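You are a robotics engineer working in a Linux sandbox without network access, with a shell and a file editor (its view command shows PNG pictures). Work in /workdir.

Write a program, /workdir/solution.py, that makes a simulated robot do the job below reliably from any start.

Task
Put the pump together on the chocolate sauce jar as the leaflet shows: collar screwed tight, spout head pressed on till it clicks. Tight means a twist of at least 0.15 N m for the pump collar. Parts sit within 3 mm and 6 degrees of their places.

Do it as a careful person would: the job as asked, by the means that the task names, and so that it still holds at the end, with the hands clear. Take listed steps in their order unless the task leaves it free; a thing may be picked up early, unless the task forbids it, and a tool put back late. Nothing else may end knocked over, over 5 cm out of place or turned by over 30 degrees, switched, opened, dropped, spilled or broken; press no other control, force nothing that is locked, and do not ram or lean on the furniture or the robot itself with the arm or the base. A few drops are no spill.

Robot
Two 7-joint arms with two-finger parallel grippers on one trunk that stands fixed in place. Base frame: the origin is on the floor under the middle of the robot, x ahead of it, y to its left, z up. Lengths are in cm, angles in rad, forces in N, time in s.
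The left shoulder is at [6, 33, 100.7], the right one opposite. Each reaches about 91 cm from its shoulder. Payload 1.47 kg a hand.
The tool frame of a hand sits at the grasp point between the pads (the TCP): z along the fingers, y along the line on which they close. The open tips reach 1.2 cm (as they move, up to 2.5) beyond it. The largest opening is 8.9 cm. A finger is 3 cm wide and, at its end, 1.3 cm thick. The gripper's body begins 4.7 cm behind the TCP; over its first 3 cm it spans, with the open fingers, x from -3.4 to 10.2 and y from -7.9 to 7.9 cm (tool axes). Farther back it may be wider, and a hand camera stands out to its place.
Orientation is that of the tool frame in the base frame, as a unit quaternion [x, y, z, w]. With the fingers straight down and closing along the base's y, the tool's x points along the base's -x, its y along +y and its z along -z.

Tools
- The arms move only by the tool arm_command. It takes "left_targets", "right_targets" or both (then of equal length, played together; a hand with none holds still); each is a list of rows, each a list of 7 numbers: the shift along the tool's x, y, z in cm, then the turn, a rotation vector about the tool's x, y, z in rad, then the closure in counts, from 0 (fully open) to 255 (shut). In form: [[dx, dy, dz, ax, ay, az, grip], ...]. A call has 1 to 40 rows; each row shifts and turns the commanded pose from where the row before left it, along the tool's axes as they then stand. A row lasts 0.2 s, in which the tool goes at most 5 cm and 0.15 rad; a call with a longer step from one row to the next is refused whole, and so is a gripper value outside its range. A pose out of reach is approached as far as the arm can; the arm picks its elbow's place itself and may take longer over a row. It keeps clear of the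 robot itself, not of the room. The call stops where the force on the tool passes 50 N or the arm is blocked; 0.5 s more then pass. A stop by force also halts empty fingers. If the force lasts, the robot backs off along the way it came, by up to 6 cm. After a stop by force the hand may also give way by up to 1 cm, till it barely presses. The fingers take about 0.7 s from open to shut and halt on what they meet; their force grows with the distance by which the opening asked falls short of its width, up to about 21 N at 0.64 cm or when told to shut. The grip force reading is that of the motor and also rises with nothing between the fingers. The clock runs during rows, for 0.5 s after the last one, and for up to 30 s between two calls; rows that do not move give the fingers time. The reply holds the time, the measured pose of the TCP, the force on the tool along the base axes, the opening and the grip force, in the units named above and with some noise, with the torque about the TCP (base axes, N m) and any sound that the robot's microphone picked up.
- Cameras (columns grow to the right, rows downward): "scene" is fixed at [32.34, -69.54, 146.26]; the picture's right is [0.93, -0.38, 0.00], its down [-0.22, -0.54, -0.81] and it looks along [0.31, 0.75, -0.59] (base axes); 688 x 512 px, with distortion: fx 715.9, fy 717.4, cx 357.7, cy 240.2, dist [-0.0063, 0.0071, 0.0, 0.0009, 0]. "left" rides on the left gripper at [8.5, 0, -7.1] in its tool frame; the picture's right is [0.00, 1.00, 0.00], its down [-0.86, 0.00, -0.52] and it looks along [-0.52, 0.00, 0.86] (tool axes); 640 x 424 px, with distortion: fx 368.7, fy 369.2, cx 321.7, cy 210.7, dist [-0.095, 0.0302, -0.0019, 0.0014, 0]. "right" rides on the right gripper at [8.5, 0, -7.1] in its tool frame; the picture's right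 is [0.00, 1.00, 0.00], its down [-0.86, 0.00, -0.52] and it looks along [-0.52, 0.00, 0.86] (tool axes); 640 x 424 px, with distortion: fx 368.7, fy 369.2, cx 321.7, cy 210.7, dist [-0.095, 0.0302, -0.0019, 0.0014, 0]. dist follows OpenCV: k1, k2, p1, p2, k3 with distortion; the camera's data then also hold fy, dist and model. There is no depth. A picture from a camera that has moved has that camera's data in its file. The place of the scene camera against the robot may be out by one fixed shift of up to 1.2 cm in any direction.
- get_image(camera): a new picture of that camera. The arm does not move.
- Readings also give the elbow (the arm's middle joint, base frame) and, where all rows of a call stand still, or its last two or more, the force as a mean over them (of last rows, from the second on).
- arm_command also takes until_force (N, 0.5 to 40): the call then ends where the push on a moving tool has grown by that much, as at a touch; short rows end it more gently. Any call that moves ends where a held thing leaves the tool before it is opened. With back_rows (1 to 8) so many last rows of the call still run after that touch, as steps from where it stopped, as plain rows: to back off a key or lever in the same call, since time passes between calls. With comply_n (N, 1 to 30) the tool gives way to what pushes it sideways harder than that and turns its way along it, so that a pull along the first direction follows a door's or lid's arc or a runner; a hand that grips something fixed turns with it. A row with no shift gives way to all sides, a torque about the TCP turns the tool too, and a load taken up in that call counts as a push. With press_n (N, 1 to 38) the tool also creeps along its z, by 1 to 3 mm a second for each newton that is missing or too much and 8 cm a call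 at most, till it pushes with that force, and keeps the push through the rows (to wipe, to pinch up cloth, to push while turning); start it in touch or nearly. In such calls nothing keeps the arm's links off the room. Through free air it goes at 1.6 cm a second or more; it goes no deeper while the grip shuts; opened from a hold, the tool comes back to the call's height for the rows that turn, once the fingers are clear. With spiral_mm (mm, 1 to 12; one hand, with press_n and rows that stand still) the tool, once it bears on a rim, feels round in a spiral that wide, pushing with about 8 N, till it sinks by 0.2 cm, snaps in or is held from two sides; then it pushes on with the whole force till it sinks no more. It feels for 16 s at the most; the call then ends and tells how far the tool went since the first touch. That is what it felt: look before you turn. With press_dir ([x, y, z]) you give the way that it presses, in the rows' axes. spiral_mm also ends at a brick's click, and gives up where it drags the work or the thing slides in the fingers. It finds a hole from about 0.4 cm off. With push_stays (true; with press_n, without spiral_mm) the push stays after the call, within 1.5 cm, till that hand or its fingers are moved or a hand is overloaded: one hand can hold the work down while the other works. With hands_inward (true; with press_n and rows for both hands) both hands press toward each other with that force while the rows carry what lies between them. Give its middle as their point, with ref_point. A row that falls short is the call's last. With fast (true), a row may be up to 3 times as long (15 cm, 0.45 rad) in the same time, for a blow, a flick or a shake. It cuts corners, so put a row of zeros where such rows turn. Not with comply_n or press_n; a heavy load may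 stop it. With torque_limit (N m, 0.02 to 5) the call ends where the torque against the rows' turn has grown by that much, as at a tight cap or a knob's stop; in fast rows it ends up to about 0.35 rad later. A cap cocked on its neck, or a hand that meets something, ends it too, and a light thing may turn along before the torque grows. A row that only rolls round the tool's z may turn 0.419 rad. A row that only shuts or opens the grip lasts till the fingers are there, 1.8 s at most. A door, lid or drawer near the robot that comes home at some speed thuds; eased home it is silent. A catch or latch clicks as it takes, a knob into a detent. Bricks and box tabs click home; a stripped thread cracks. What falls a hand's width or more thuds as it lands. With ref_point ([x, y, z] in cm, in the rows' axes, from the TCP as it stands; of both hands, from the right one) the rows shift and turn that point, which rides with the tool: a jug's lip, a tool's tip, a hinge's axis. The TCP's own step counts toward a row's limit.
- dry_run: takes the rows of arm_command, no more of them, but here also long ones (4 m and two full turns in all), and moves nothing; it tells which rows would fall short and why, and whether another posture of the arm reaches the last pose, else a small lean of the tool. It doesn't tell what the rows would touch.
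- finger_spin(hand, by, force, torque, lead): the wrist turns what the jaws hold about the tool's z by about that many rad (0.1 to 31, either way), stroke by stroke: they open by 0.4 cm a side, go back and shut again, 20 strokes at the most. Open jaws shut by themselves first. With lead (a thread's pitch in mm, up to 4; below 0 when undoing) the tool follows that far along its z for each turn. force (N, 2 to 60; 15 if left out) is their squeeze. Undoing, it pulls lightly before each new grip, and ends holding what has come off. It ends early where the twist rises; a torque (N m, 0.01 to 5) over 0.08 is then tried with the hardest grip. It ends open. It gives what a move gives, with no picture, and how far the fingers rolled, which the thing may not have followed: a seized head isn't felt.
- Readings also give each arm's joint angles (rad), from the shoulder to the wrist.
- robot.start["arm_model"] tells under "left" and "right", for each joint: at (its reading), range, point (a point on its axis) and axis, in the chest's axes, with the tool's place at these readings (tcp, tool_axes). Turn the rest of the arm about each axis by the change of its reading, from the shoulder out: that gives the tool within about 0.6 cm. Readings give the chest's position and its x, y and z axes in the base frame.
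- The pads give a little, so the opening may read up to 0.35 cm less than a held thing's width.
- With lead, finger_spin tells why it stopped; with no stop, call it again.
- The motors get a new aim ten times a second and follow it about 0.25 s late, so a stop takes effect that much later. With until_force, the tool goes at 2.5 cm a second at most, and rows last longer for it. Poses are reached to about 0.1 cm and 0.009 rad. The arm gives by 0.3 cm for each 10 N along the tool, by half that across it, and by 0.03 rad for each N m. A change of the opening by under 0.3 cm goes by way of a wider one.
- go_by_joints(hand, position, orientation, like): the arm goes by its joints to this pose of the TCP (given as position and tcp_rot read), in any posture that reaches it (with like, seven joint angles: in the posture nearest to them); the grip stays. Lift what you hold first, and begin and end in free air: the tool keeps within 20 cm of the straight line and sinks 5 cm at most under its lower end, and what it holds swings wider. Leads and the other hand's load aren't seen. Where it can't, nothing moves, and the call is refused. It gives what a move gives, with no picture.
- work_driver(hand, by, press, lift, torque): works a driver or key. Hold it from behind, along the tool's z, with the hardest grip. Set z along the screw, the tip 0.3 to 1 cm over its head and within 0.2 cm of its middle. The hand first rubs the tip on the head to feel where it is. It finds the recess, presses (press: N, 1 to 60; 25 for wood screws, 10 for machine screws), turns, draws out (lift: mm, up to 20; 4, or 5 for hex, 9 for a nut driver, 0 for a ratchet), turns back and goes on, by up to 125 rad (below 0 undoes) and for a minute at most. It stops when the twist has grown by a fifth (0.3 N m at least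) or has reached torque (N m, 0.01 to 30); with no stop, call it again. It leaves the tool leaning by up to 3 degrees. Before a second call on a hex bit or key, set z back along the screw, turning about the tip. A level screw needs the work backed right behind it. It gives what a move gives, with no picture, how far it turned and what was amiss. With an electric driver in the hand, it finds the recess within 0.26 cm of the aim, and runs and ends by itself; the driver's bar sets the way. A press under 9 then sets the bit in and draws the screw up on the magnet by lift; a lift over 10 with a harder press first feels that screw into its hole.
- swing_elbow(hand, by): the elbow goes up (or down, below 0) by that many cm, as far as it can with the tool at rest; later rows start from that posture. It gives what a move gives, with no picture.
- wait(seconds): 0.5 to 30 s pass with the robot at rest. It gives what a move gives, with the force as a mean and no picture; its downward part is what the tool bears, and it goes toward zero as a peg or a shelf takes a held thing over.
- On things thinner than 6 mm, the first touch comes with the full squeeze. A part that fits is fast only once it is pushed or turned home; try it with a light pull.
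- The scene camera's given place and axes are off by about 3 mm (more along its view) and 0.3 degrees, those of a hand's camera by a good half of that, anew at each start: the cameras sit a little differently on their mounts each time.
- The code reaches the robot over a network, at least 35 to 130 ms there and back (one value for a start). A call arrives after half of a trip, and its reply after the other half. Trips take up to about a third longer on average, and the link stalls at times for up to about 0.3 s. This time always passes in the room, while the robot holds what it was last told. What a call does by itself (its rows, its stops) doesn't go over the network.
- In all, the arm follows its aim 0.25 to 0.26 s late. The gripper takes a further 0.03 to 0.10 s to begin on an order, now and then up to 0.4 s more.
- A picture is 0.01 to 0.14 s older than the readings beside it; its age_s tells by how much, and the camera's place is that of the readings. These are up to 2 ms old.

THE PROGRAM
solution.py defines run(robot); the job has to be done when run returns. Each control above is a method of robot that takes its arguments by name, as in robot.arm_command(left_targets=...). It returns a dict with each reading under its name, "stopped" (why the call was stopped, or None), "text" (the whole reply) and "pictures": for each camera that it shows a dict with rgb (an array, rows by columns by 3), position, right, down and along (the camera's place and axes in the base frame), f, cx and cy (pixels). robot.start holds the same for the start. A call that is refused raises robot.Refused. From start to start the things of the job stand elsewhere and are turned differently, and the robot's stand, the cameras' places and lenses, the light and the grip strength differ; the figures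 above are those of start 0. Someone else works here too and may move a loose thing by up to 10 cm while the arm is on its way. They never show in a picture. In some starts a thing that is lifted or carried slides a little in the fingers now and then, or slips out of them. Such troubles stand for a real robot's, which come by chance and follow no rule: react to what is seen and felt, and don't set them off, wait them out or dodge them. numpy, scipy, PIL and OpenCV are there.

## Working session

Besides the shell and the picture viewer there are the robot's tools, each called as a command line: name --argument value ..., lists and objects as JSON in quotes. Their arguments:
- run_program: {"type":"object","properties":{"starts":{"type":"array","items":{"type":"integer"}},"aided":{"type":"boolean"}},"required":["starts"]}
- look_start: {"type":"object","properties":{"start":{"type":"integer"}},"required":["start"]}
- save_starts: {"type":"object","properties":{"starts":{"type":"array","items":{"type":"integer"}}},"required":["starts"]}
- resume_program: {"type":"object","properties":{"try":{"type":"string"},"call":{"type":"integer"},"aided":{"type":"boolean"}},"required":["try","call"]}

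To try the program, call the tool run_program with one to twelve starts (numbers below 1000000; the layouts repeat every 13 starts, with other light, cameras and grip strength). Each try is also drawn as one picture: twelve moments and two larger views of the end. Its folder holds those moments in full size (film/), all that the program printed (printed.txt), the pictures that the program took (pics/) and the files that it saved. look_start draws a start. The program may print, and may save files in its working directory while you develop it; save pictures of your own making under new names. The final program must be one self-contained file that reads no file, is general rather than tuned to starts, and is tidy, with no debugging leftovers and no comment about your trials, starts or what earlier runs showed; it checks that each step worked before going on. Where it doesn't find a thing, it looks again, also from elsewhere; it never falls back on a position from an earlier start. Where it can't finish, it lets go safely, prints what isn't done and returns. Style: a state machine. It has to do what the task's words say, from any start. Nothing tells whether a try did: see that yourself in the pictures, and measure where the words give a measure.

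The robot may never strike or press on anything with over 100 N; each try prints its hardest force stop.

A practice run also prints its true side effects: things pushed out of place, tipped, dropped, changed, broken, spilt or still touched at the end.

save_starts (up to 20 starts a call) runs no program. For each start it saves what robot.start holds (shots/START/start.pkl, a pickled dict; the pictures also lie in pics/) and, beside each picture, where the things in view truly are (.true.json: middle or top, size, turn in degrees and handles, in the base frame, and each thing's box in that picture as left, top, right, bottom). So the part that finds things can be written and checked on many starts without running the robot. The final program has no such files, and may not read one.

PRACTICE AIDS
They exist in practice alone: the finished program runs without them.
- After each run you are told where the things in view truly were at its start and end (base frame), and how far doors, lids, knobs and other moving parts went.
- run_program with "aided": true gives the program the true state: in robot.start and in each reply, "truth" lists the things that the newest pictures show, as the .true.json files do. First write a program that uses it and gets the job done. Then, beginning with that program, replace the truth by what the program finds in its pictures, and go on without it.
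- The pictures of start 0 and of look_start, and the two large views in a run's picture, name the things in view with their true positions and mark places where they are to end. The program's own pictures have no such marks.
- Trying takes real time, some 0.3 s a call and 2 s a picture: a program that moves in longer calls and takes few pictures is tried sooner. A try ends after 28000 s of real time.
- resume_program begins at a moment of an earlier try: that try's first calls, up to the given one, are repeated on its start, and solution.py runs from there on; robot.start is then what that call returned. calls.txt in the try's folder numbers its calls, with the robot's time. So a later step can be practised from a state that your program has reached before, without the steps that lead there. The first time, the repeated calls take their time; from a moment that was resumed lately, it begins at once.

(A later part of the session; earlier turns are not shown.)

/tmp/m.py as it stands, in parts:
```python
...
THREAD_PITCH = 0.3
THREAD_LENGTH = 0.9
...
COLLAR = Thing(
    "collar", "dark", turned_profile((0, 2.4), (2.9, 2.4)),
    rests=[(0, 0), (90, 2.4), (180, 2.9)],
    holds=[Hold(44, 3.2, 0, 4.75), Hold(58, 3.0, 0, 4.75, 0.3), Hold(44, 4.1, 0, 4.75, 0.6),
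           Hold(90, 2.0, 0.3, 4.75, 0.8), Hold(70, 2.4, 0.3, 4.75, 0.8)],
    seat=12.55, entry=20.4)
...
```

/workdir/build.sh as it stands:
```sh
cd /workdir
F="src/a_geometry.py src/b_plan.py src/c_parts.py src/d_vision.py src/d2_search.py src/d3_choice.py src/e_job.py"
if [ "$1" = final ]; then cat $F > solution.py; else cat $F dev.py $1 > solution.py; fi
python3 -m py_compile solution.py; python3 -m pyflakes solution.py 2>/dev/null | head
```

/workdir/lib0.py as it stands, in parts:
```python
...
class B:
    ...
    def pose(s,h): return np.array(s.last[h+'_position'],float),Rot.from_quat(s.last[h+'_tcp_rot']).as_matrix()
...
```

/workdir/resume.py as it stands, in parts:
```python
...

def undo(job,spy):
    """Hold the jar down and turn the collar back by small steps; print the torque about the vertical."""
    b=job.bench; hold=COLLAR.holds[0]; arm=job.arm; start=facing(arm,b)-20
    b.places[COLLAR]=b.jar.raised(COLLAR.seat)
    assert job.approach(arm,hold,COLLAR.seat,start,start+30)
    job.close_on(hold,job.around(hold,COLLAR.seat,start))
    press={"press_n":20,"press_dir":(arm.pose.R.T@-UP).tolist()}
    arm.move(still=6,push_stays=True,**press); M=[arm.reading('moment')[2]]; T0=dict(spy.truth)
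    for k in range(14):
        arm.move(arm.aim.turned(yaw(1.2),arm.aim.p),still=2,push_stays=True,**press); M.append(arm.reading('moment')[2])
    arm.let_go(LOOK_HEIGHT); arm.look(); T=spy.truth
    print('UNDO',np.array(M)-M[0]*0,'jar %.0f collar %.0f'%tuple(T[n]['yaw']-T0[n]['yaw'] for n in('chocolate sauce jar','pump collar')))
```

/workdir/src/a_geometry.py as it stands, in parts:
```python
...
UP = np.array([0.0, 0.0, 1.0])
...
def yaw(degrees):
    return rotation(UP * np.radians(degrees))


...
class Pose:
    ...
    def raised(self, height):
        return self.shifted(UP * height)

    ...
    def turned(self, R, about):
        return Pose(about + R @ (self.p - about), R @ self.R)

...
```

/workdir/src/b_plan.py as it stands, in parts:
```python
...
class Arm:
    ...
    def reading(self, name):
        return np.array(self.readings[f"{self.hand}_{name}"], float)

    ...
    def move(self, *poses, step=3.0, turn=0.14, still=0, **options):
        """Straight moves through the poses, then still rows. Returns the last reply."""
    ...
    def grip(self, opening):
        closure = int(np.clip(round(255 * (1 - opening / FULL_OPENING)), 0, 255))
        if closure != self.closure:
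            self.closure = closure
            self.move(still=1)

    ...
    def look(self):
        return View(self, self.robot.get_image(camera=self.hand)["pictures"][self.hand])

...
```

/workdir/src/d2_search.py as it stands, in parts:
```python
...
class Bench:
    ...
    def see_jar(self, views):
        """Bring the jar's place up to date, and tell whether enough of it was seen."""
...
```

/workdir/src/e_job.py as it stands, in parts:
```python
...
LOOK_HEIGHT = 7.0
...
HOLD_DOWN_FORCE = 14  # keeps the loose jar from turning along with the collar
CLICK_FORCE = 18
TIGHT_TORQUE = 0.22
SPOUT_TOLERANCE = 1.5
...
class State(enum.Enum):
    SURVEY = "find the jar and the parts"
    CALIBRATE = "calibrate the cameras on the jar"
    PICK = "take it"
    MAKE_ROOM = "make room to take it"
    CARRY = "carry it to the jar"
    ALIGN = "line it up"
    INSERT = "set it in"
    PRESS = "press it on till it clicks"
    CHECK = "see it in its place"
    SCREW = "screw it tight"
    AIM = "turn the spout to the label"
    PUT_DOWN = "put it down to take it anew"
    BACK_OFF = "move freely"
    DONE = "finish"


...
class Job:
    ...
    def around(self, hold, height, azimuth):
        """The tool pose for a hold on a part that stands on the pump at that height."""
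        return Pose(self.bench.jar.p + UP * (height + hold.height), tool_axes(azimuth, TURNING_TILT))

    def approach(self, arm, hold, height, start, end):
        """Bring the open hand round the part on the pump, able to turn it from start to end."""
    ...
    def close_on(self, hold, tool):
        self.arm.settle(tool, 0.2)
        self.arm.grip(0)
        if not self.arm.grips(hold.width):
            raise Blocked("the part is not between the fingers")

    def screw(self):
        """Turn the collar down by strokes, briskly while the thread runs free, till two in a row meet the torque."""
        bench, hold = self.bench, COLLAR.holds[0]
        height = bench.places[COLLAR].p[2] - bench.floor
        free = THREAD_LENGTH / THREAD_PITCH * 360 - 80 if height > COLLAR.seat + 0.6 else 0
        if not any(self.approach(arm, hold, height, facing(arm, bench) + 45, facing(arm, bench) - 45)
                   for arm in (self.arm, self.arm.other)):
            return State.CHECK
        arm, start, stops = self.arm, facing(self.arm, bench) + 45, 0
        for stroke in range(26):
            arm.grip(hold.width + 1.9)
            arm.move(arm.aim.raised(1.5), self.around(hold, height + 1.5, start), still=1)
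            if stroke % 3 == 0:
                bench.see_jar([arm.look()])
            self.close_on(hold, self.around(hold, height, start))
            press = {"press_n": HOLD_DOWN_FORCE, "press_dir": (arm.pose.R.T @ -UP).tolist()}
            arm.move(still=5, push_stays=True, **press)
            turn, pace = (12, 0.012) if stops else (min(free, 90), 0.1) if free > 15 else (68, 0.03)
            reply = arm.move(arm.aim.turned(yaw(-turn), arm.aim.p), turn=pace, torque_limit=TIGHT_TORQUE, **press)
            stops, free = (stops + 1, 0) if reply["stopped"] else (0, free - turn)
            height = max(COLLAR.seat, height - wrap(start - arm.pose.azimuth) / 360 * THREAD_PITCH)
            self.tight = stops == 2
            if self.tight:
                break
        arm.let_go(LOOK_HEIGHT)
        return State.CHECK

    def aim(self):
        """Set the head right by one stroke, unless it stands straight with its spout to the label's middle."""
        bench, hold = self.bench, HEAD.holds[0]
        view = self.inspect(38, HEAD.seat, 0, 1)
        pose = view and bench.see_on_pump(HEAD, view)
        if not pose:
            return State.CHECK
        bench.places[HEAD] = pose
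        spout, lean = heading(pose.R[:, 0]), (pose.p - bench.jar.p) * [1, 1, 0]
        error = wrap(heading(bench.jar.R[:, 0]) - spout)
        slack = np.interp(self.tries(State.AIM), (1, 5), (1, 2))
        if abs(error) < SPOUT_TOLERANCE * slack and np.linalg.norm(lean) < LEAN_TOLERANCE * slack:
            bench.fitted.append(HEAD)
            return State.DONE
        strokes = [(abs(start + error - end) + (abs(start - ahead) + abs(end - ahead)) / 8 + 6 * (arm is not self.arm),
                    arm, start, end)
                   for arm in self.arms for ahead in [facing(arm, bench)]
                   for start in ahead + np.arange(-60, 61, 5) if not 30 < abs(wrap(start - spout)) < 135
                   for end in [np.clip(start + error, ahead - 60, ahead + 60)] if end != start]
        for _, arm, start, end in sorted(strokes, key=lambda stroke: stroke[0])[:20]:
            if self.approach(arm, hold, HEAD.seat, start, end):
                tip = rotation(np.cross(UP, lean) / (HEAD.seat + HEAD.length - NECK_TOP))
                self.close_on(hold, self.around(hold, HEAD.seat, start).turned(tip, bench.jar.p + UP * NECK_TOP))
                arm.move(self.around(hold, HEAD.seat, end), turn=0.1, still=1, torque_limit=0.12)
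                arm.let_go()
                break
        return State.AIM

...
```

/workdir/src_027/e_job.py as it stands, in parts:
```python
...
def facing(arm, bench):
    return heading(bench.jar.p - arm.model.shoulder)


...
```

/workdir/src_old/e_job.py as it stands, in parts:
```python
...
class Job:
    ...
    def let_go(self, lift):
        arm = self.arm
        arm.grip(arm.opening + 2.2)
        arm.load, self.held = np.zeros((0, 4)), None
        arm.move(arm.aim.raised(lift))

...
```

```bash
cd /workdir && ls runs/039_start110; grep -v "^  >" runs/039_start110/trace.txt | tail -42 | cut -c1-230; cat runs/039_start110/printed.txt | tail -20 | cut -c1-300
```

```text
calls.txt
film
film.png
log.pkl
pics
printed.txt
solution.py
trace.txt
  #112 t=617.6 go_by r 0  [60.52  8.52 96.  ] az 37.1 tilt 75.1 F [-0.4, -0.4, 1.1] M [0.0, -0.01, -0.01] w 8.87 0.1 q [-0.19  1.1   1.26  2.04  0.34 -0.99 -1.19]
  #113 t=619.2 arm_c r 1  [60.58  8.57 95.97] az 37.0 tilt 75.3 F [-0.5, 1.0, -0.3] M [0.0, -0.01, -0.01] w 8.87 0.1
  #114 pic 6 right check
  #115 t=621.2 go_by r 0  [57.51  0.1  97.8 ] az 31.4 tilt 66.1 F [0.4, 0.0, 0.2] M [-0.01, 0.04, 0.0] w 8.87 0.1 q [-0.42  0.92  1.45  2.25  0.71 -1.02 -1.32]
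  #116 t=622.4 go_by r 0  [54.35 -8.32 99.6 ] az 26.8 tilt 57.2 F [0.8, -1.0, -0.1] M [0.06, -0.05, 0.02] w 8.87 0.0 q [-0.69  0.83  1.72  2.35  1.1  -1.05 -1.57]
  #117 t=623.6 go_by r 0  [ 51.3  -16.79 101.4 ] az 22.3 tilt 48.1 F [0.3, 0.4, -0.2] M [0.04, -0.05, -0.03] w 8.87 0.0 q [-0.95  0.84  1.97  2.35  1.47 -1.13 -1.85]
  #118 t=624.8 go_by r 0  [ 48.22 -25.16 103.21] az 16.6 tilt 39.2 F [0.2, -0.1, -1.3] M [0.01, 0.04, 0.0] w 8.87 0.0 q [-1.22  0.84  2.13  2.29  1.78 -1.19 -2.08]
  #119 t=625.9 go_by r 0  [ 45.05 -33.62 105.05] az 8.8 tilt 32.6 F [-0.8, -0.1, -0.9] M [-0.01, -0.02, -0.02] w 8.87 0.1 q [-1.5   0.87  2.24  2.21  2.03 -1.23 -2.28]
  #120 t=627.2 go_by r 0  [ 41.98 -42.02 106.86] az 0.1 tilt 30.3 F [0.8, 0.0, 0.4] M [-0.03, -0.03, -0.03] w 8.87 0.1 q [-1.83  0.86  2.29  2.14  2.21 -1.22 -2.47]
  #121 t=628.0 arm_c r 1  [ 42.04 -42.01 106.85] az -0.0 tilt 30.3 F [0.1, -1.2, -0.1] M [0.0, 0.02, -0.01] w 8.87 0.2
  #122 t=628.9 arm_c l 1  [ 42.01  41.97 106.77] az 0.0 tilt 30.0 F [0.1, 0.9, 0.6] M [-0.01, -0.02, -0.02] w 6.6 0.1
  #123 t=630.5 go_by l 0  [ 46.8   37.61 105.22] az -7.8 tilt 29.5 F [0.6, 0.8, 0.7] M [0.04, 0.01, -0.02] w 6.6 0.1 q [ 0.02 -0.57 -0.02  2.48 -0.37  0.81 -0.01]
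  #124 t=631.6 go_by l 0  [ 51.52  33.28 103.73] az -18.7 tilt 35.8 F [-0.2, -0.4, -0.4] M [0.03, 0.04, 0.0] w 6.6 0.1 q [-0.12 -0.37  0.26  2.37 -0.55  0.79  0.06]
  #125 t=632.7 go_by l 0  [ 56.25  28.91 102.24] az -28.5 tilt 40.3 F [-0.1, -0.5, -0.7] M [-0.01, -0.02, 0.02] w 6.6 0.0 q [-0.29 -0.19  0.53  2.25 -0.71  0.75  0.13]
  #126 t=633.8 go_by l 0  [ 60.98  24.57 100.6 ] az -34.9 tilt 41.2 F [0.5, 0.4, 0.0] M [-0.02, 0.03, 0.04] w 6.6 0.0 q [-0.36 -0.01  0.65  2.13 -0.87  0.7   0.19] !! other posture
  #127 t=635.2 go_by l 0  [65.7  20.25 99.15] az -35.2 tilt 36.5 F [0.4, 1.2, -1.2] M [-0.03, 0.02, 0.0] w 6.6 0.0 q [-0.84  0.3   1.16  2.01 -0.98  0.58  0.22]
  #128 t=636.8 go_by l 0  [70.38 15.83 97.64] az -35.1 tilt 44.1 F [-0.4, 1.2, 0.3] M [0.01, 0.01, -0.02] w 6.6 0.1 q [-0.92  0.89  1.34  1.87 -1.15  0.45  0.29]
  #129 t=637.7 arm_c l 1  [70.38 15.83 97.63] az -35.1 tilt 44.1 F [0.2, 0.1, 0.4] M [0.07, -0.01, 0.02] w 6.6 0.0
  #130 t=641.1 arm_c l 7 {'until_force': 5} [70.37 15.94 90.4 ] az -35.1 tilt 44.1 F [-0.4, 0.4, -0.4] M [-0.02, 0.01, -0.02] w 6.6 0.1
  #131 t=642.1 arm_c l 2  [70.4  15.78 90.79] az -35.1 tilt 44.1 F [-0.6, -0.4, -0.8] M [0.01, -0.03, -0.01] w 6.6 0.0
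  #132 t=643.1 arm_c l 2  [70.45 15.93 90.65] az -34.5 tilt 43.6 F [1.0, -0.5, -0.2] M [-0.04, -0.05, -0.01] w 6.6 0.0
  #133 t=644.6 arm_c l 1  [70.41 15.88 90.69] az -34.7 tilt 43.6 F [-2.1, -2.8, 0.6] M [0.05, 0.01, 0.01] w 4.66 23.7
  #134 t=646.4 arm_c l 6 {'press_n': 20} [70.41 15.88 90.66] az -35.0 tilt 44.4 F [-8.4, 2.8, 20.5] M [-0.12, 0.2, -0.14] w 4.64 23.4
  #135 t=647.6 arm_c l 3 {'press_n': 20} [70.43 15.85 90.63] az -33.6 tilt 44.7 F [-7.7, 4.0, 19.5] M [-0.13, 0.17, -0.17] w 4.64 23.7
  #136 t=648.8 arm_c l 3 {'press_n': 20} [70.45 15.84 90.6 ] az -32.4 tilt 44.5 F [-6.9, 3.9, 19.3] M [-0.19, 0.2, -0.13] w 4.64 23.8
  #137 t=650.0 arm_c l 3 {'press_n': 20} [70.45 15.84 90.58] az -31.1 tilt 44.9 F [-5.7, 1.9, 20.0] M [-0.11, 0.17, -0.02] w 4.64 23.8
  #138 t=651.2 arm_c l 3 {'press_n': 20} [70.46 15.85 90.55] az -30.0 tilt 44.9 F [-5.0, 2.3, 19.2] M [-0.11, 0.11, -0.09] w 4.64 23.7
  #139 t=652.4 arm_c l 3 {'press_n': 20} [70.47 15.84 90.53] az -28.8 tilt 44.9 F [-6.3, 1.9, 19.9] M [-0.15, 0.14, -0.05] w 4.64 23.9
  #140 t=653.6 arm_c l 3 {'press_n': 20} [70.48 15.83 90.51] az -27.5 tilt 44.8 F [-5.4, 3.0, 20.3] M [-0.14, 0.12, -0.04] w 4.64 23.7
  #141 t=654.8 arm_c l 3 {'press_n': 20} [70.54 15.8  90.24] az -26.3 tilt 44.8 F [-3.4, 0.1, 17.4] M [-0.1, 0.06, 0.04] w 4.64 23.2
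  #142 t=656.0 arm_c l 3 {'press_n': 20} [70.54 15.8  90.22] az -25.0 tilt 44.9 F [-4.3, 1.9, 19.3] M [-0.2, 0.15, -0.03] w 4.64 22.9
  #143 t=657.2 arm_c l 3 {'press_n': 20} [70.55 15.8  90.21] az -24.1 tilt 44.9 F [-4.8, 1.8, 18.1] M [-0.13, 0.09, -0.04] w 4.64 23.1
  #144 t=658.4 arm_c l 3 {'press_n': 20} [70.55 15.81 90.2 ] az -22.5 tilt 45.1 F [-4.7, 0.8, 20.8] M [-0.09, 0.07, -0.01] w 4.64 23.8
  #145 t=659.6 arm_c l 3 {'press_n': 20} [70.58 15.8  90.02] az -21.6 tilt 44.9 F [-4.2, 1.4, 18.2] M [-0.11, 0.07, -0.03] w 4.64 23.4
  #146 t=660.9 arm_c l 3 {'press_n': 20} [70.58 15.8  90.01] az -20.3 tilt 44.9 F [-3.9, 0.6, 19.7] M [-0.27, 0.15, -0.06] w 4.64 23.6
  #147 t=662.1 arm_c l 3 {'press_n': 20} [70.58 15.8  90.01] az -19.1 tilt 44.9 F [-4.8, 0.6, 20.5] M [-0.32, 0.2, -0.07] w 4.64 23.3
  #148 t=663.3 arm_c l 3 {'press_n': 20} [70.58 15.8  90.01] az -17.9 tilt 45.0 F [-3.8, 0.8, 19.7] M [-0.34, 0.19, -0.1] w 4.64 23.6
  #149 t=664.8 arm_c l 1  [70.86 15.93 89.67] az -17.6 tilt 44.9 F [2.1, 0.3, 14.0] M [-0.05, -0.06, -0.01] w 6.66 1.8
  #150 t=666.7 arm_c l 4  [70.67 15.7  95.44] az -17.7 tilt 43.9 F [0.3, 0.5, 0.2] M [-0.01, 0.04, -0.03] w 6.59 0.1
  #151 t=667.7 arm_c l 2  [70.93 15.97 96.61] az -17.6 tilt 44.7 F [0.0, 0.9, 0.4] M [-0.02, 0.0, 0.04] w 6.59 0.0
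  #152 pic 7 left check
UNDO [-0.14 -0.17 -0.13 -0.02 -0.09 -0.05 -0.04  0.04 -0.03 -0.04 -0.01 -0.03 -0.06 -0.07 -0.1 ] jar 0 collar 19
  #19 t=423.8 arm_c l 16 {'torque_limit': 0.22, 'press_n': 14} [69.64 15.88 91.41] az -60.3 tilt 44.8 F [-4.3, 1.8, 12.8] M [0.06, 0.2, -0.01] w 4.65 
  #25 t=436.9 arm_c l 16 {'torque_limit': 0.22, 'press_n': 14} [69.54 16.09 91.32] az -60.1 tilt 44.9 F [-2.6, 0.9, 13.2] M [0.15, 0.0, 0.04] w 4.64 2
  #31 t=450.3 arm_c l 16 {'torque_limit': 0.22, 'press_n': 14} [69.62 16.   91.22] az -59.7 tilt 44.5 F [-1.7, 0.7, 13.6] M [0.04, 0.11, 0.04] w 4.61 
  > see_jar True [69.69 15.92 74.8 ] ERR [ 0.09 -0.08  0.05] tilt 0/0 yaw -179/-180 cpu 0.2
  #38 t=463.7 arm_c l 16 {'torque_limit': 0.22, 'press_n': 14} [69.74 15.9  91.26] az -60.1 tilt 44.5 F [-4.3, 1.2, 13.4] M [0.16, 0.05, 0.02] w 4.64 
  #44 t=477.4 arm_c l 16 {'torque_limit': 0.22, 'press_n': 14} [69.72 15.93 91.13] az -60.0 tilt 44.5 F [-3.0, 1.5, 13.2] M [0.07, 0.16, 0.0] w 4.64 2
  #50 t=490.4 arm_c l 16 {'torque_limit': 0.22, 'press_n': 14} [69.76 15.96 90.88] az -60.1 tilt 44.4 F [-2.2, 2.5, 14.4] M [0.08, 0.1, -0.01] w 4.64 
  > see_jar True [69.81 15.87 74.8 ] ERR [ 0.01 -0.03  0.05] tilt 0/0 yaw -179/-180 cpu 0.1
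  #58 t=504.7 arm_c l 16 {'torque_limit': 0.22, 'press_n': 14} [69.81 15.93 90.96] az -59.9 tilt 45.0 F [-1.6, 2.0, 12.2] M [0.04, 0.1, 0.0] w 4.63 23
  #64 t=517.6 arm_c l 16 {'torque_limit': 0.22, 'press_n': 14} [69.94 15.78 90.89] az -59.8 tilt 44.3 F [-3.7, 0.4, 13.5] M [0.03, 0.19, -0.01] w 4.64
  #70 t=530.6 arm_c l 16 {'torque_limit': 0.22, 'press_n': 14} [69.83 16.02 90.84] az -59.3 tilt 44.5 F [-3.1, 1.4, 13.9] M [0.17, -0.01, 0.02] w 4.66
  > see_jar True [69.94 15.85 74.8 ] ERR [ 0.04 -0.05  0.05] tilt 0/0 yaw -179/-180 cpu 0.2
  #77 t=543.7 arm_c l 16 {'torque_limit': 0.22, 'press_n': 14} [69.98 15.81 90.76] az -60.0 tilt 44.0 F [-4.7, 1.3, 13.1] M [0.15, 0.04, -0.01] w 4.65
  #83 t=556.5 arm_c l 16 {'torque_limit': 0.22, 'press_n': 14} [70.09 15.75 90.55] az -59.6 tilt 44.5 F [-3.9, 1.4, 13.7] M [0.08, 0.11, -0.02] w 4.64
  #89 t=574.1 arm_c l 40 {'torque_limit': 0.22, 'press_n': 14} [69.99 15.92 90.63] az -37.8 tilt 44.4 F [-1.6, 0.6, 13.5] M [0.05, 0.12, 0.01] w 4.66 
  > see_jar True [70.1  15.81 74.8 ] ERR [0.   0.01 0.05] tilt 0/0 yaw -179/179 cpu 0.1
  #96 t=589.9 arm_c l 40 {'torque_limit': 0.22, 'press_n': 14} [70.26 15.81 90.36] az -4.8 tilt 44.6 F [-0.2, 0.5, 0.7] M [0.05, 0.02, -0.12] w 4.64 2
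  #103 t=602.7 arm_c l 18 {'torque_limit': 0.22, 'press_n': 14} [70.32 15.81 90.52] az 24.1 tilt 44.8 F [0.5, -0.2, -0.9] M [-0.06, -0.1, 0.02] w 4.63
  > see_jar True [70.4  15.87 74.8 ] ERR [0.   0.07 0.05] tilt 0/0 yaw -179/177 cpu 0.1
UNDO [-0.14 -0.17 -0.13 -0.02 -0.09 -0.05 -0.04  0.04 -0.03 -0.04 -0.01 -0.03 -0.06 -0.07 -0.1 ] jar 0 collar 19
```

```bash
cd /workdir && grep -E "#(8[4-9]|9[0-9]|10[0-6]) " runs/039_start110/trace.txt | cut -c1-330; ls runs | grep -E "^02[6-9]"; ls runs/028*/; grep -h "arm_c" runs/028*/trace.txt | tail -70 | cut -c1-200
```

```text
  #84 t=557.9 arm_c l 1  [70.09 15.75 90.55] az -59.7 tilt 44.4 F [0.1, 0.0, -0.1] M [0.01, 0.03, -0.01] w 6.68 0.1
  #85 t=561.4 arm_c l 14  [69.92 15.9  91.11] az 30.0 tilt 44.0 F [-0.2, 0.6, 0.2] M [-0.01, 0.03, -0.01] w 6.68 0.1
  #86 t=562.4 arm_c l 2  [69.94 15.89 90.71] az 30.0 tilt 43.5 F [0.6, -0.8, 0.8] M [0.01, 0.0, 0.03] w 6.68 0.1
  #87 t=563.9 arm_c l 1  [69.96 15.78 90.7 ] az 29.7 tilt 43.7 F [1.3, -1.7, 2.0] M [0.02, 0.0, -0.05] w 4.66 23.7
  #88 t=565.5 arm_c l 5 {'press_n': 14} [69.96 15.77 90.69] az 29.8 tilt 44.0 F [-3.6, 0.0, 14.1] M [0.13, 0.2, 0.03] w 4.66 23.5
  #89 t=574.1 arm_c l 40 {'torque_limit': 0.22, 'press_n': 14} [69.99 15.92 90.63] az -37.8 tilt 44.4 F [-1.6, 0.6, 13.5] M [0.05, 0.12, 0.01] w 4.66 23.6
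  #90 t=576.1 arm_c l 1  [69.98 15.92 90.62] az -37.9 tilt 44.3 F [0.6, 0.2, -0.2] M [-0.04, 0.0, -0.01] w 6.67 0.0
  #91 t=579.0 arm_c l 11  [69.96 15.86 91.14] az 29.9 tilt 43.6 F [-0.7, -1.4, 0.4] M [0.04, -0.01, -0.03] w 6.67 0.0
  #92 pic 5 left screw
  #93 t=580.3 arm_c l 2  [70.   15.73 90.52] az 30.0 tilt 43.9 F [0.3, 0.2, 0.3] M [-0.01, -0.03, -0.03] w 6.67 0.0
  #94 t=581.8 arm_c l 1  [70.   15.77 90.54] az 30.1 tilt 43.9 F [0.2, -0.5, 0.1] M [-0.01, -0.02, 0.02] w 4.77 23.5
  #95 t=583.4 arm_c l 5 {'press_n': 14} [70.01 15.76 90.53] az 30.1 tilt 44.2 F [-6.7, 2.7, 13.3] M [0.08, 0.24, -0.04] w 4.77 24.3
  #96 t=589.9 arm_c l 40 {'torque_limit': 0.22, 'press_n': 14} [70.26 15.81 90.36] az -4.8 tilt 44.6 F [-0.2, 0.5, 0.7] M [0.05, 0.02, -0.12] w 4.64 21.8 stopped in row 21 (left hand): the torque grew by the amount asked
  #97 t=591.1 arm_c l 1  [70.26 15.81 90.35] az -4.4 tilt 44.6 F [0.6, 0.0, -0.6] M [0.0, 0.0, -0.07] w 6.68 0.0
  #98 t=593.2 arm_c l 7  [70.25 15.82 92.06] az 30.5 tilt 43.9 F [0.4, -0.2, 0.0] M [0.02, 0.02, 0.02] w 6.68 0.2
  #99 t=594.2 arm_c l 2  [69.9  15.78 90.6 ] az 29.9 tilt 44.0 F [-0.6, -1.1, 0.3] M [0.01, 0.05, 0.0] w 6.68 0.1
  #100 t=595.2 arm_c l 2  [70.16 15.8  90.65] az 30.0 tilt 44.0 F [-0.4, 0.5, -0.6] M [0.0, 0.0, 0.01] w 6.68 0.0
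  #101 t=596.9 arm_c l 1  [70.16 15.75 90.68] az 30.0 tilt 44.0 F [0.0, -0.1, 0.7] M [-0.01, 0.04, -0.04] w 4.72 23.8
  #102 t=598.5 arm_c l 5 {'press_n': 14} [70.17 15.76 90.66] az 29.9 tilt 44.3 F [-7.2, 3.4, 13.9] M [0.03, 0.2, -0.07] w 4.72 23.7
  #103 t=602.7 arm_c l 18 {'torque_limit': 0.22, 'press_n': 14} [70.32 15.81 90.52] az 24.1 tilt 44.8 F [0.5, -0.2, -0.9] M [-0.06, -0.1, 0.02] w 4.63 22.7 stopped in row 11 (left hand): the torque grew by the amount asked
  #104 t=603.7 arm_c l 1  [70.32 15.81 90.52] az 24.1 tilt 44.8 F [-0.3, 0.0, 0.0] M [0.01, -0.01, -0.01] w 6.6 0.0
  #105 t=605.1 arm_c l 4  [70.38 15.92 97.33] az 24.1 tilt 44.8 F [0.5, -0.4, 0.2] M [0.01, -0.03, 0.0] w 6.6 0.1
  #106 t=609.2 arm_c l 16  [ 41.96  41.99 106.79] az -0.0 tilt 30.0 F [-0.6, 0.6, -1.0] M [-0.01, 0.0, -0.01] w 6.6 0.1
026_start10
026_start11
026_start12
026_start13
026_start2
026_start3
026_start4
026_start5
026_start6
026_start7
026_start8
026_start9
027_start14
027_start6
028_start14
029_start15
029_start16
029_start17
029_start18
029_start19
029_start20
029_start21
029_start22
029_start23
029_start24
029_start25
029_start26
calls.txt
film.png
printed.txt
solution.pygrep: runs/028*/trace.txt: No such file or directory
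```

```bash
cd /workdir && cat runs/028*/printed.txt | cut -c1-260 | tail -50; tail -40 runs/028*/solution.py | cut -c1-200
```

```text
(-94.0, -100.0, 88.8)
13.6 -0.1 [-6.4, 3.2, 21.5] (-93.0, -99.0, 88.8) None
14.9 -0.25 [-3.8, 3.2, 21.0] (-92.0, -99.0, 88.8) None
16.5 -0.3 [-2.9, 1.6, 22.4] (-90.0, -98.0, 88.8) None
17.8 -0.2 [-3.2, 2.5, 21.9] (-89.0, -98.0, 88.8) None
19.4 -0.15 [-2.2, 1.3, 22.5] (-87.0, -98.0, 88.8) None
21.3 -0.1 [-3.0, 1.6, 23.1] (-85.0, -98.0, 88.8) None
22.7 -0.15 [-3.2, 2.2, 22.2] (-84.0, -98.0, 88.8) None
24.1 -0.2 [-2.8, 0.8, 22.4] (-83.0, -98.0, 88.8) None
25.5 -0.14 [-2.5, 1.4, 22.1] (-81.0, -98.0, 88.9) None
27.3 -0.09 [-1.6, 2.0, 21.3] (-79.0, -98.0, 88.9) None
26.4 0.17 [-1.3, 0.3, 20.8] (-80.0, -98.0, 88.9) None
24.9 0.22 [-1.3, 1.4, 21.4] (-82.0, -98.0, 88.8) None
23.2 0.22 [-1.8, 1.4, 21.8] (-83.0, -98.0, 88.8) None
21.9 0.2 [-1.3, 0.9, 21.8] (-85.0, -98.0, 88.8) None
20.4 0.19 [-1.1, -0.3, 21.9] (-86.0, -98.0, 88.8) None
19.2 0.26 [-0.9, 0.8, 22.1] (-87.0, -98.0, 88.8) None
17.5 0.28 [-1.6, 0.7, 22.4] (-89.0, -98.0, 88.8) None
16.4 0.33 [-1.5, -0.3, 21.4] (-89.0, -98.0, 88.8) None
14.7 0.43 [-1.9, 0.0, 21.2] (-91.0, -98.0, 88.8) None
13.1 0.38 [-2.4, 0.8, 23.1] (-92.0, -99.0, 88.8) None
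11.8 0.47 [-2.3, -0.7, 22.5] (-94.0, -100.0, 88.8) None
10.2 0.47 [-2.7, 0.0, 21.3] (-95.0, -101.0, 88.8) None
9.0 0.5 [-4.5, 0.9, 22.2] (-96.0, -102.0, 88.8) None
7.2 0.23 [-6.0, 2.3, 23.0] (-98.0, -103.0, 88.8) None
5.9 0.49 [-3.3, 1.3, 20.8] (-99.0, -104.0, 88.8) None
4.4 0.39 [-5.5, 2.1, 21.9] (-100.0, -105.0, 88.8) None
import numpy as np
from scipy.spatial.transform import Rotation as Ro
def run(robot):
    o=dict(robot.start)
    def R(): return Ro.from_quat(o['left_tcp_rot']).as_matrix()
    def az(): y=R()[:,1]; return np.degrees(np.arctan2(y[1],y[0]))+90
    def yaws():
        t={x['name']:x for x in robot.get_image(camera='right')['truth']}
        t.update({x['name']:x for x in robot.get_image(camera='left')['truth']})
        return t['pump collar']['yaw'],t['chocolate sauce jar']['yaw'],t['pump collar']['centre'][2]
    def turn(d,**k):
        up=R().T@[0,0,1]; n=2
        o.update(robot.arm_command(left_targets=[[0,0,0,*(up*np.radians(d)/n).tolist(),255]]*n+[[0,0,0,0,0,0,255]]*3,press_n=22,press_dir=(-up).tolist(),push_stays=True))
    print(yaws())
    turn(0); turn(0)
    for d in [1.5]*10+[-1.5]*16:
        turn(d); print('%.1f'%az(),o['left_moment'][2],o['left_wrist_force'],yaws(),o['stopped'])
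```

```bash
cd /workdir && for n in 101 102 103 105 107 108 109 111 112; do echo "== $n"; grep -n "STATE SCREW" runs/036_start$n/trace.txt; grep "torque_limit': 0.2" runs/036_start$n/trace.txt | grep "torque grew" | cut -c1-210; done
```

```text
== 101
326:STATE SCREW collar call 258
  #345 t=538.2 arm_c r 40 {'torque_limit': 0.22, 'press_n': 14} [69.94 -4.42 90.56] az 50.5 tilt 44.7 F [0.1, 0.8, -0.2] M [0.05, 0.04, -0.02] w 4.68 27.4 stopped in row 12 (right hand): the torque grew by the 
  #351 t=546.0 arm_c r 18 {'torque_limit': 0.22, 'press_n': 14} [69.97 -4.48 90.67] az 68.7 tilt 44.2 F [0.1, 0.2, 1.1] M [-0.09, -0.08, -0.08] w 4.72 27.3 stopped in row 3 (right hand): the torque grew by the 
== 102
342:STATE SCREW collar call 274
  #361 t=573.4 arm_c r 40 {'torque_limit': 0.22, 'press_n': 14} [69.15 -3.94 90.58] az 39.1 tilt 44.8 F [0.8, 0.5, 2.0] M [0.08, 0.12, -0.11] w 4.75 27.4 stopped in row 19 (right hand): the torque grew by the a
  #367 t=581.5 arm_c r 18 {'torque_limit': 0.22, 'press_n': 14} [69.11 -4.06 90.6 ] az 68.7 tilt 44.4 F [0.7, -0.4, 0.0] M [0.1, 0.01, -0.05] w 4.72 27.9 stopped in row 3 (right hand): the torque grew by the am
== 103
323:STATE SCREW collar call 255
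  #340 t=545.4 arm_c r 40 {'torque_limit': 0.22, 'press_n': 14} [74.62 -4.14 90.66] az 40.5 tilt 44.2 F [1.0, 0.3, 1.3] M [-0.03, 0.09, -0.05] w 4.81 20.6 stopped in row 17 (right hand): the torque grew by the 
  #346 t=553.8 arm_c r 18 {'torque_limit': 0.22, 'press_n': 14} [74.68 -4.07 90.53] az 66.8 tilt 44.5 F [-0.2, -0.2, 1.6] M [0.02, -0.02, -0.05] w 4.76 20.8 stopped in row 3 (right hand): the torque grew by the
== 105
326:STATE SCREW collar call 258
  #345 t=540.2 arm_c l 40 {'torque_limit': 0.22, 'press_n': 14} [74.11  1.23 90.6 ] az -0.9 tilt 44.6 F [0.0, -1.3, 0.4] M [0.03, 0.06, 0.03] w 4.76 27.4 stopped in row 13 (left hand): the torque grew by the am
  #351 t=548.1 arm_c l 18 {'torque_limit': 0.22, 'press_n': 14} [74.12  1.17 90.58] az 19.3 tilt 44.6 F [1.1, -0.7, 0.2] M [-0.1, -0.04, -0.06] w 4.68 27.7 stopped in row 3 (left hand): the torque grew by the a
== 107
293:STATE SCREW collar call 225
  #311 t=517.4 arm_c r 40 {'torque_limit': 0.22, 'press_n': 14} [70.    0.68 90.48] az 54.5 tilt 44.6 F [0.0, -0.4, -0.5] M [0.12, 0.08, -0.07] w 4.78 27.7 stopped in row 12 (right hand): the torque grew by the
  #317 t=526.0 arm_c r 18 {'torque_limit': 0.22, 'press_n': 14} [69.97  0.71 90.61] az 71.5 tilt 44.5 F [0.2, 0.3, 0.0] M [-0.07, -0.06, -0.03] w 4.74 27.4 stopped in row 4 (right hand): the torque grew by the 
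== 108
339:STATE SCREW collar call 271
  #357 t=542.6 arm_c r 40 {'torque_limit': 0.22, 'press_n': 14} [69.35  0.86 90.58] az 48.4 tilt 44.8 F [0.0, -0.9, 1.1] M [-0.24, 0.04, -0.17] w 4.67 26.7 stopped in row 16 (right hand): the torque grew by the
  #363 t=551.7 arm_c r 18 {'torque_limit': 0.22, 'press_n': 14} [69.34  0.73 90.61] az 71.2 tilt 44.4 F [-0.4, 0.1, -0.1] M [-0.07, -0.01, -0.03] w 4.67 27.9 stopped in row 5 (right hand): the torque grew by th
== 109
339:STATE SCREW collar call 271
  #357 t=543.8 arm_c r 40 {'torque_limit': 0.22, 'press_n': 14} [69.23 -4.03 90.38] az 39.6 tilt 44.9 F [-0.2, -0.5, -0.1] M [0.05, -0.01, -0.18] w 4.62 23.9 stopped in row 20 (right hand): the torque grew by t
  #365 t=553.9 arm_c r 18 {'torque_limit': 0.22, 'press_n': 14} [69.17 -4.1  90.63] az 68.6 tilt 44.5 F [1.0, 0.7, 0.2] M [0.06, 0.04, -0.14] w 4.64 25.8 stopped in row 3 (right hand): the torque grew by the am
== 111
390:STATE SCREW collar call 306
  #392 t=624.4 arm_c r 40 {'torque_limit': 0.22, 'press_n': 14} [69.1  10.94 90.52] az 57.5 tilt 44.7 F [0.8, -0.6, 0.2] M [0.12, 0.0, -0.15] w 4.65 26.5 stopped in row 14 (right hand): the torque grew by the a
  #398 t=634.2 arm_c r 18 {'torque_limit': 0.22, 'press_n': 14} [69.02 10.78 90.57] az 77.2 tilt 44.5 F [-0.2, 0.1, 0.1] M [0.08, 0.09, -0.13] w 4.74 27.7 stopped in row 5 (right hand): the torque grew by the a
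== 112
343:STATE SCREW collar call 275
  #361 t=559.4 arm_c r 40 {'torque_limit': 0.22, 'press_n': 14} [73.89  0.26 90.63] az 41.7 tilt 45.1 F [0.9, 1.3, -0.1] M [0.04, -0.04, -0.08] w 4.69 27.8 stopped in row 19 (right hand): the torque grew by the
  #367 t=567.9 arm_c r 18 {'torque_limit': 0.22, 'press_n': 14} [73.94  0.2  90.72] az 70.1 tilt 44.2 F [1.1, -0.3, 0.8] M [0.03, -0.01, -0.06] w 4.64 27.9 stopped in row 4 (right hand): the torque grew by the 
```

```bash
cd /workdir && cp -r src src_039 && python3 - <<'E'
import re
s=open('src/e_job.py').read()
a=s.index('    def screw(self):'); b=s.index('    def aim(self):')
new='''    def bear_on_collar(self, height, look):
        """Take the collar at the start of a stroke and push down on it. Returns the options that keep the push."""
        arm, hold = self.arm, COLLAR.holds[0]
        start = facing(arm, self.bench) + 45
        arm.grip(hold.width + 1.9)
        arm.move(arm.aim.raised(1.5), self.around(hold, height + 1.5, start), still=1)
        if look:
            self.bench.see_jar([arm.look()])
        self.close_on(hold, self.around(hold, height, start))
        press = {"press_n": HOLD_DOWN_FORCE, "press_dir": (arm.pose.R.T @ -UP).tolist(), "push_stays": True}
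        arm.move(still=5, **press)
        return press

    def screw(self):
        """Turn the collar down by strokes, briskly while the thread runs free, till it seats."""
        bench, hold = self.bench, COLLAR.holds[0]
        height = bench.places[COLLAR].p[2] - bench.floor
        free = THREAD_LENGTH / THREAD_PITCH * 360 - 80 if height > COLLAR.seat + 0.6 else 0
        if not any(self.approach(arm, hold, height, facing(arm, bench) + 45, facing(arm, bench) - 45)
                   for arm in (self.arm, self.arm.other)):
            return State.CHECK
        arm = self.arm
        for stroke in range(26):
            press = self.bear_on_collar(height, look=stroke % 3 == 0)
            turn, pace = (min(free, 90), 0.1) if free > 15 else (68, 0.03)
            if arm.move(arm.aim.turned(yaw(-turn), arm.aim.p), turn=pace, torque_limit=SEATING_TORQUE,
                        **press)["stopped"]:
                return State.TIGHTEN
            free, height = free - turn, max(COLLAR.seat, height - turn / 360 * THREAD_PITCH)
        arm.let_go(LOOK_HEIGHT)
        return State.CHECK

    def tighten(self):
        """Turn the collar on by small steps, till the wrist at rest feels the twist twice in a row."""
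        arm, twists = self.arm, [0.0]
        press = self.bear_on_collar(arm.pose.p[2] - self.bench.floor - COLLAR.holds[0].height, look=True)
        self.tight = False
        while not self.tight and len(twists) < 20:
            arm.move(arm.aim.turned(yaw(-1.2), arm.aim.p), still=2, **press)
            twists.append(arm.reading("moment")[2])
            self.tight = np.mean(twists[-2:]) > TIGHT_TORQUE
        arm.let_go(LOOK_HEIGHT)
        return State.CHECK

'''
s=s[:a]+new+s[b:]
s=s.replace('TIGHT_TORQUE = 0.22','SEATING_TORQUE = 0.22\nTIGHT_TORQUE = 0.32')
s=s.replace('    SCREW = "screw it tight"\n','    SCREW = "screw it down"\n    TIGHTEN = "screw it tight"\n')
s=s.replace('press = self.bear_on_collar(arm.pose.p[2] - self.bench.floor - COLLAR.holds[0].height, look=True)','press = self.bear_on_collar(COLLAR.seat, look=True)')
open('src/e_job.py','w').write(s)
r=open('resume.py').read()
a=r.index('def undo(')
r=r[:a]+'''def undo(job,spy,force=12):
    """Hold the jar down and turn the collar back by small steps; print the torque about the vertical."""
    b=job.bench; hold=COLLAR.holds[0]; arm=job.arm; start=facing(arm,b)-10
    b.places[COLLAR]=b.jar.raised(COLLAR.seat)
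    assert job.approach(arm,hold,COLLAR.seat,start,start+30)
    arm.look(); T0=dict(spy.truth)
    job.close_on(hold,job.around(hold,COLLAR.seat,start))
    press={"press_n":force,"press_dir":(arm.pose.R.T@-UP).tolist()}
    arm.move(still=6,push_stays=True,**press); M=[arm.reading('moment')[2]]; Z=[arm.pose.p[2]]
    for k in range(20):
        arm.move(arm.aim.turned(yaw(1.2),arm.aim.p),still=2,push_stays=True,**press); M.append(arm.reading('moment')[2]); Z.append(arm.pose.p[2])
    arm.let_go(LOOK_HEIGHT); arm.look(); T=spy.truth
    print('UNDO',np.array(M)); print('UNDO z %.2f %.2f'%(Z[0],Z[-1]),'jar %.0f collar %.0f'%tuple(T[n]['yaw']-T0[n]['yaw'] for n in('chocolate sauce jar','pump collar')))
'''
open('resume.py','w').write(r)
E
grep -n "STATE SCREW" -B22 runs/036_start110/trace.txt | grep -E "STATE|pic" ; grep -n "STATE SCREW" -B22 runs/036_start103/trace.txt | grep -E "STATE|pic"; grep -n "STATE SCREW" -B22 runs/036_start101/trace.txt | grep -E "STATE|pic"
echo '{"try":"036_start110","call":265,"hand":"left","state":"CHECK","until":4,"show":["Error","UNDO"],"then":"undo(job,spy)"}' > resume.json; bash build.sh resume.py
```

```text
320-STATE CHECK collar call 248
337-  #265 pic 30 left check
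340:STATE SCREW collar call 265
303-STATE CHECK collar call 238
320-  #255 pic 27 right check
323:STATE SCREW collar call 255
305-STATE CHECK collar call 240
323-  #258 pic 27 right check
326:STATE SCREW collar call 258
```

resume_program --try "036_start110" --call 265 --aided true

```text
start 110: the program ran to its end; ended at 676 s after 169 calls; force stops 0; side effects: none; picture: runs/040_start110/film.png
truly, at the start (base frame, cm): pump barrel middle [63.3, 46.8, 76.3], turned -58.0 degrees; pump spring middle [74.8, 36.9, 76.8], turned -3.0 degrees; pump plunger middle [62.5, 30.0, 79.0], turned -90.0 degrees; pump collar middle [77.8, 1.4, 76.2], turned 52.0 degrees; spout head middle [69.8, -7.9, 76.3], turned 90.0 degrees
truly, at the end (base frame, cm): pump plunger middle [70.2, 15.9, 90.9], turned -106.0 degrees; pump collar middle [70.3, 15.9, 88.8], turned 15.0 degrees; spout head middle [69.9, -7.9, 76.3], turned 90.0 degrees; chocolate sauce jar middle [70.3, 15.9, 81.7], turned -93.0 degrees; sauce pump board middle [73.6, 16.0, 76.1], turned -90.0 degrees; sauce pump leaflet middle [109.4, 13.0, 87.3], turned -90.0 degrees; rental dock case middle [98.5, 16.0, 132.8], turned -90.0 degrees
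che scr tig che
UNDO [ 0.03 -0.2  -0.29 -0.19 -0.24 -0.17 -0.12 -0.14 -0.09 -0.03 -0.07 -0.1  -0.14 -0.17 -0.15 -0.19 -0.13 -0.01 -0.03 -0.02 -0.03]
UNDO z 90.73 90.38 jar 1 collar 12
```

```bash
cd /workdir && cat > tw.py <<'E'
import sys,re,glob
for f in sorted(glob.glob('runs/%s*/trace.txt'%sys.argv[1])):
    L=open(f).read().split('\n'); on=False; out=[]; print(f.split('/')[1])
    for l in L:
        if l.startswith('STATE'):
            if on and out: print('  M',*[o[0] for o in out],'| az %s..%s z %s..%s grip %s'%(out[0][1],out[-1][1],out[0][2],out[-1][2],out[-1][3]))
            on='TIGHTEN' in l; out=[]
        elif on and 'press_n' in l and 'arm_c' in l:
            m=re.search(r'([\d.]+) *\] az (\S+) tilt.* M \[.*, (\S+)\] w \S+ (\S+)',l); out.append((m[3],m[2],m[1],m[4]))
        if 'crack' in l: print(l)
E
python3 tw.py 040; grep -A28 "STATE TIGHTEN" runs/040_start110/trace.txt | cut -c1-200; grep "torque grew" runs/040_start110/trace.txt | cut -c1-250
```

```text
040_start110
  M -0.07 -0.03 0.04 0.05 0.13 0.13 0.2 0.2 0.22 0.34 0.29 0.37 | az 30.1..17.9 z 90.69..90.47 grip 22.1
STATE TIGHTEN collar call 96
  #97 t=584.2 arm_c l 1  [70.19 15.94 90.32] az -3.6 tilt 44.7 F [-0.4, 0.9, -0.8] M [0.02, 0.01, -0.01] w 6.68 0.1
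  #98 t=586.2 arm_c l 7  [70.12 16.04 92.07] az 30.2 tilt 44.0 F [0.7, -0.1, 0.3] M [0.0, 0.01, -0.01] w 6.68 0.0
  #99 pic 6 left tighten
  > see_jar True [70.1  15.95 74.8 ] ERR [0.1  0.05 0.05] tilt 0/0 yaw -179/179 cpu 0.1
  #100 t=587.5 arm_c l 2  [70.   15.87 90.73] az 30.2 tilt 44.0 F [0.3, -0.1, -1.1] M [0.0, -0.01, 0.03] w 6.68 0.0
  #101 t=589.0 arm_c l 1  [69.98 15.89 90.71] az 30.1 tilt 44.0 F [0.2, -0.3, 0.1] M [0.01, 0.02, -0.01] w 4.72 23.7
  #102 t=590.6 arm_c l 5 {'press_n': 14} [70.   15.88 90.69] az 30.1 tilt 44.3 F [-6.8, 3.5, 13.6] M [-0.02, 0.15, -0.07] w 4.72 23.8
  #103 t=591.8 arm_c l 3 {'press_n': 14} [70.06 15.86 90.67] az 29.4 tilt 44.5 F [-5.8, 2.7, 13.3] M [-0.09, 0.02, -0.03] w 4.72 23.6
  #104 t=593.0 arm_c l 3 {'press_n': 14} [70.09 15.87 90.64] az 28.1 tilt 44.5 F [-5.6, 2.2, 14.5] M [-0.11, -0.03, 0.04] w 4.69 23.4
  #105 t=594.2 arm_c l 3 {'press_n': 14} [70.09 15.88 90.6 ] az 26.9 tilt 44.7 F [-5.0, 2.3, 13.5] M [-0.05, -0.02, 0.05] w 4.69 22.4
  #106 t=595.5 arm_c l 3 {'press_n': 14} [70.1  15.87 90.57] az 25.8 tilt 44.6 F [-4.2, 1.5, 12.9] M [-0.02, -0.05, 0.13] w 4.64 21.8
  #107 t=596.7 arm_c l 3 {'press_n': 14} [70.12 15.89 90.55] az 24.6 tilt 44.5 F [-4.5, 3.3, 13.2] M [0.05, 0.1, 0.13] w 4.64 22.1
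  #108 t=597.9 arm_c l 3 {'press_n': 14} [70.13 15.89 90.54] az 23.8 tilt 44.5 F [-5.3, 2.9, 15.2] M [0.05, 0.07, 0.2] w 4.64 22.3
  #109 t=599.1 arm_c l 3 {'press_n': 14} [70.15 15.9  90.51] az 22.5 tilt 44.7 F [-3.8, 1.3, 13.3] M [0.14, 0.05, 0.2] w 4.64 21.9
  #110 t=600.3 arm_c l 3 {'press_n': 14} [70.16 15.9  90.5 ] az 21.3 tilt 44.7 F [-2.3, 2.5, 13.6] M [0.1, 0.13, 0.22] w 4.64 21.8
  #111 t=601.5 arm_c l 3 {'press_n': 14} [70.16 15.9  90.49] az 20.0 tilt 44.9 F [-0.7, 0.4, 14.0] M [0.12, 0.09, 0.34] w 4.64 22.0
  #112 t=602.7 arm_c l 3 {'press_n': 14} [70.19 15.91 90.48] az 19.1 tilt 44.6 F [-1.7, 0.8, 15.1] M [0.16, 0.1, 0.29] w 4.64 22.3
  #113 t=603.9 arm_c l 3 {'press_n': 14} [70.21 15.91 90.47] az 17.9 tilt 44.7 F [-0.5, 0.1, 12.4] M [0.23, 0.07, 0.37] w 4.64 22.1
  #114 t=604.9 arm_c l 1  [70.16 15.98 89.75] az 17.2 tilt 44.5 F [0.4, 0.8, 6.6] M [0.2, 0.03, 0.01] w 6.62 1.4
  #115 t=606.3 arm_c l 4  [70.29 15.95 96.19] az 17.2 tilt 43.9 F [0.7, 0.7, -0.7] M [0.01, -0.04, -0.03] w 6.56 0.1
  #116 t=607.3 arm_c l 2  [70.09 15.97 96.79] az 17.1 tilt 44.3 F [-0.1, -0.9, -0.3] M [0.0, 0.0, 0.03] w 6.56 0.1
STATE CHECK collar call 116
  #117 t=611.7 arm_c l 18  [ 41.92  42.14 107.04] az -0.3 tilt 30.1 F [-0.1, -0.5, 0.2] M [-0.02, 0.0, 0.02] w 6.56 0.0
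  #118 t=613.9 go_by r 0  [ 45.15 -33.59 105.05] az 8.8 tilt 32.6 F [0.3, -0.3, 0.2] M [-0.01, 0.0, 0.04] w 8.87 0.1 q [-1.48  0.9   2.24  2.22  2.   -1.26 -2.25]
  #119 t=615.0 go_by r 0  [ 48.17 -25.11 103.27] az 16.4 tilt 39.6 F [-0.8, 0.7, 0.7] M [-0.02, 0.01, -0.03] w 8.87 0.0 q [-1.19  0.88  2.14  2.3   1.76 -1.22 -2.06]
  #120 t=616.1 go_by r 0  [ 51.19 -16.67 101.39] az 22.1 tilt 48.1 F [-0.4, 0.7, 0.2] M [0.03, -0.01, -0.04] w 8.87 0.1 q [-0.94  0.87  1.97  2.35  1.46 -1.16 -1.84]
  #121 t=617.3 go_by r 0  [54.34 -8.24 99.59] az 26.9 tilt 57.0 F [-0.7, -0.5, -0.6] M [0.0, 0.02, 0.0] w 8.87 0.0 q [-0.69  0.88  1.74  2.34  1.1  -1.08 -1.59]
  #122 t=618.6 go_by r 0  [57.43  0.18 97.75] az 31.4 tilt 66.0 F [0.6, -0.2, -0.4] M [0.02, 0.0, 0.03] w 8.87 0.2 q [-0.43  0.96  1.48  2.24  0.71 -1.04 -1.36]
  #96 t=583.0 arm_c l 40 {'torque_limit': 0.22, 'press_n': 14} [70.19 15.94 90.32] az -3.6 tilt 44.7 F [-0.4, 2.0, 0.1] M [0.0, 0.01, -0.13] w 4.65 21.5 stopped in row 21 (left hand): the torque grew by the amount asked
```

```bash
cd /workdir && python3 - <<'E'
s=open('src/e_job.py').read()
s=s.replace('''"press_dir": (arm.pose.R.T @ -UP).tolist(), "push_stays": True}
        arm.move(still=5, **press)''','''"press_dir": (arm.pose.R.T @ -UP).tolist()}
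        arm.move(still=5, push_stays=True, **press)''')
s=s.replace('Returns the options that keep the push.','Returns the options for that push.')
a=s.index('    def tighten(self):'); b=s.index('    def aim(self):')
s=s[:a]+'''    def tighten(self):
        """Turn the collar on by small steps, till the twist that the wrist feels at rest stays high."""
        arm, twists = self.arm, [0.0] * 5
        press = self.bear_on_collar(COLLAR.seat, look=True)
        lowest = arm.pose.p[2] - 0.5  # farther down the finger tips would rub on the jar
        for _ in range(20):
            arm.move(arm.aim.turned(yaw(-1.2), arm.aim.p), still=2, push_stays=True, **press)
            twists.append(arm.reading("moment")[2])
            self.tight = np.mean(twists[-5:]) > TIGHT_TORQUE
            if self.tight or arm.pose.p[2] < lowest:
                break
        arm.move(still=1, **press)
        arm.let_go(LOOK_HEIGHT)
        return State.CHECK

'''+s[b:]
s=s.replace('TIGHT_TORQUE = 0.32','TIGHT_TORQUE = 0.26')
open('src/e_job.py','w').write(s)
E
echo '{"try":"036_start103","call":255,"hand":"right","state":"CHECK","until":4,"show":["Error","UNDO"],"then":"undo(job,spy)"}' > resume.json; bash build.sh resume.py
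```

```text
(no output)
```

resume_program --try "036_start103" --call 255 --aided true

```text
start 103: the program ran to its end; ended at 651 s after 170 calls; force stops 0; side effects: none; picture: runs/041_start103/film.png
truly, at the start (base frame, cm): pump barrel middle [61.6, 3.3, 76.2], turned -80.0 degrees; pump spring middle [64.5, -4.6, 76.8], turned -178.0 degrees; pump plunger middle [67.5, 10.0, 79.0], turned -90.0 degrees; pump collar middle [71.1, -15.1, 76.2], turned -109.0 degrees; spout head middle [75.0, -25.8, 76.3], turned 105.0 degrees
truly, at the end (base frame, cm): pump plunger middle [75.4, -3.5, 90.9], turned -118.0 degrees; pump collar middle [75.3, -3.5, 88.8], turned -128.0 degrees; spout head middle [75.1, -25.7, 76.3], turned 104.0 degrees; chocolate sauce jar middle [75.3, -3.5, 81.7], turned -90.0 degrees; sauce pump board middle [78.6, -4.0, 76.1], turned -90.0 degrees; sauce pump leaflet middle [114.3, -8.8, 87.3], turned -96.0 degrees
che scr tig che
UNDO [-0.02 -0.18 -0.28 -0.22 -0.24 -0.21 -0.17 -0.09 -0.09 -0.08 -0.09 -0.03  0.02 -0.08 -0.16 -0.16 -0.14 -0.14 -0.08 -0.08 -0.09]
UNDO z 90.72 90.20 jar 1 collar 9
```

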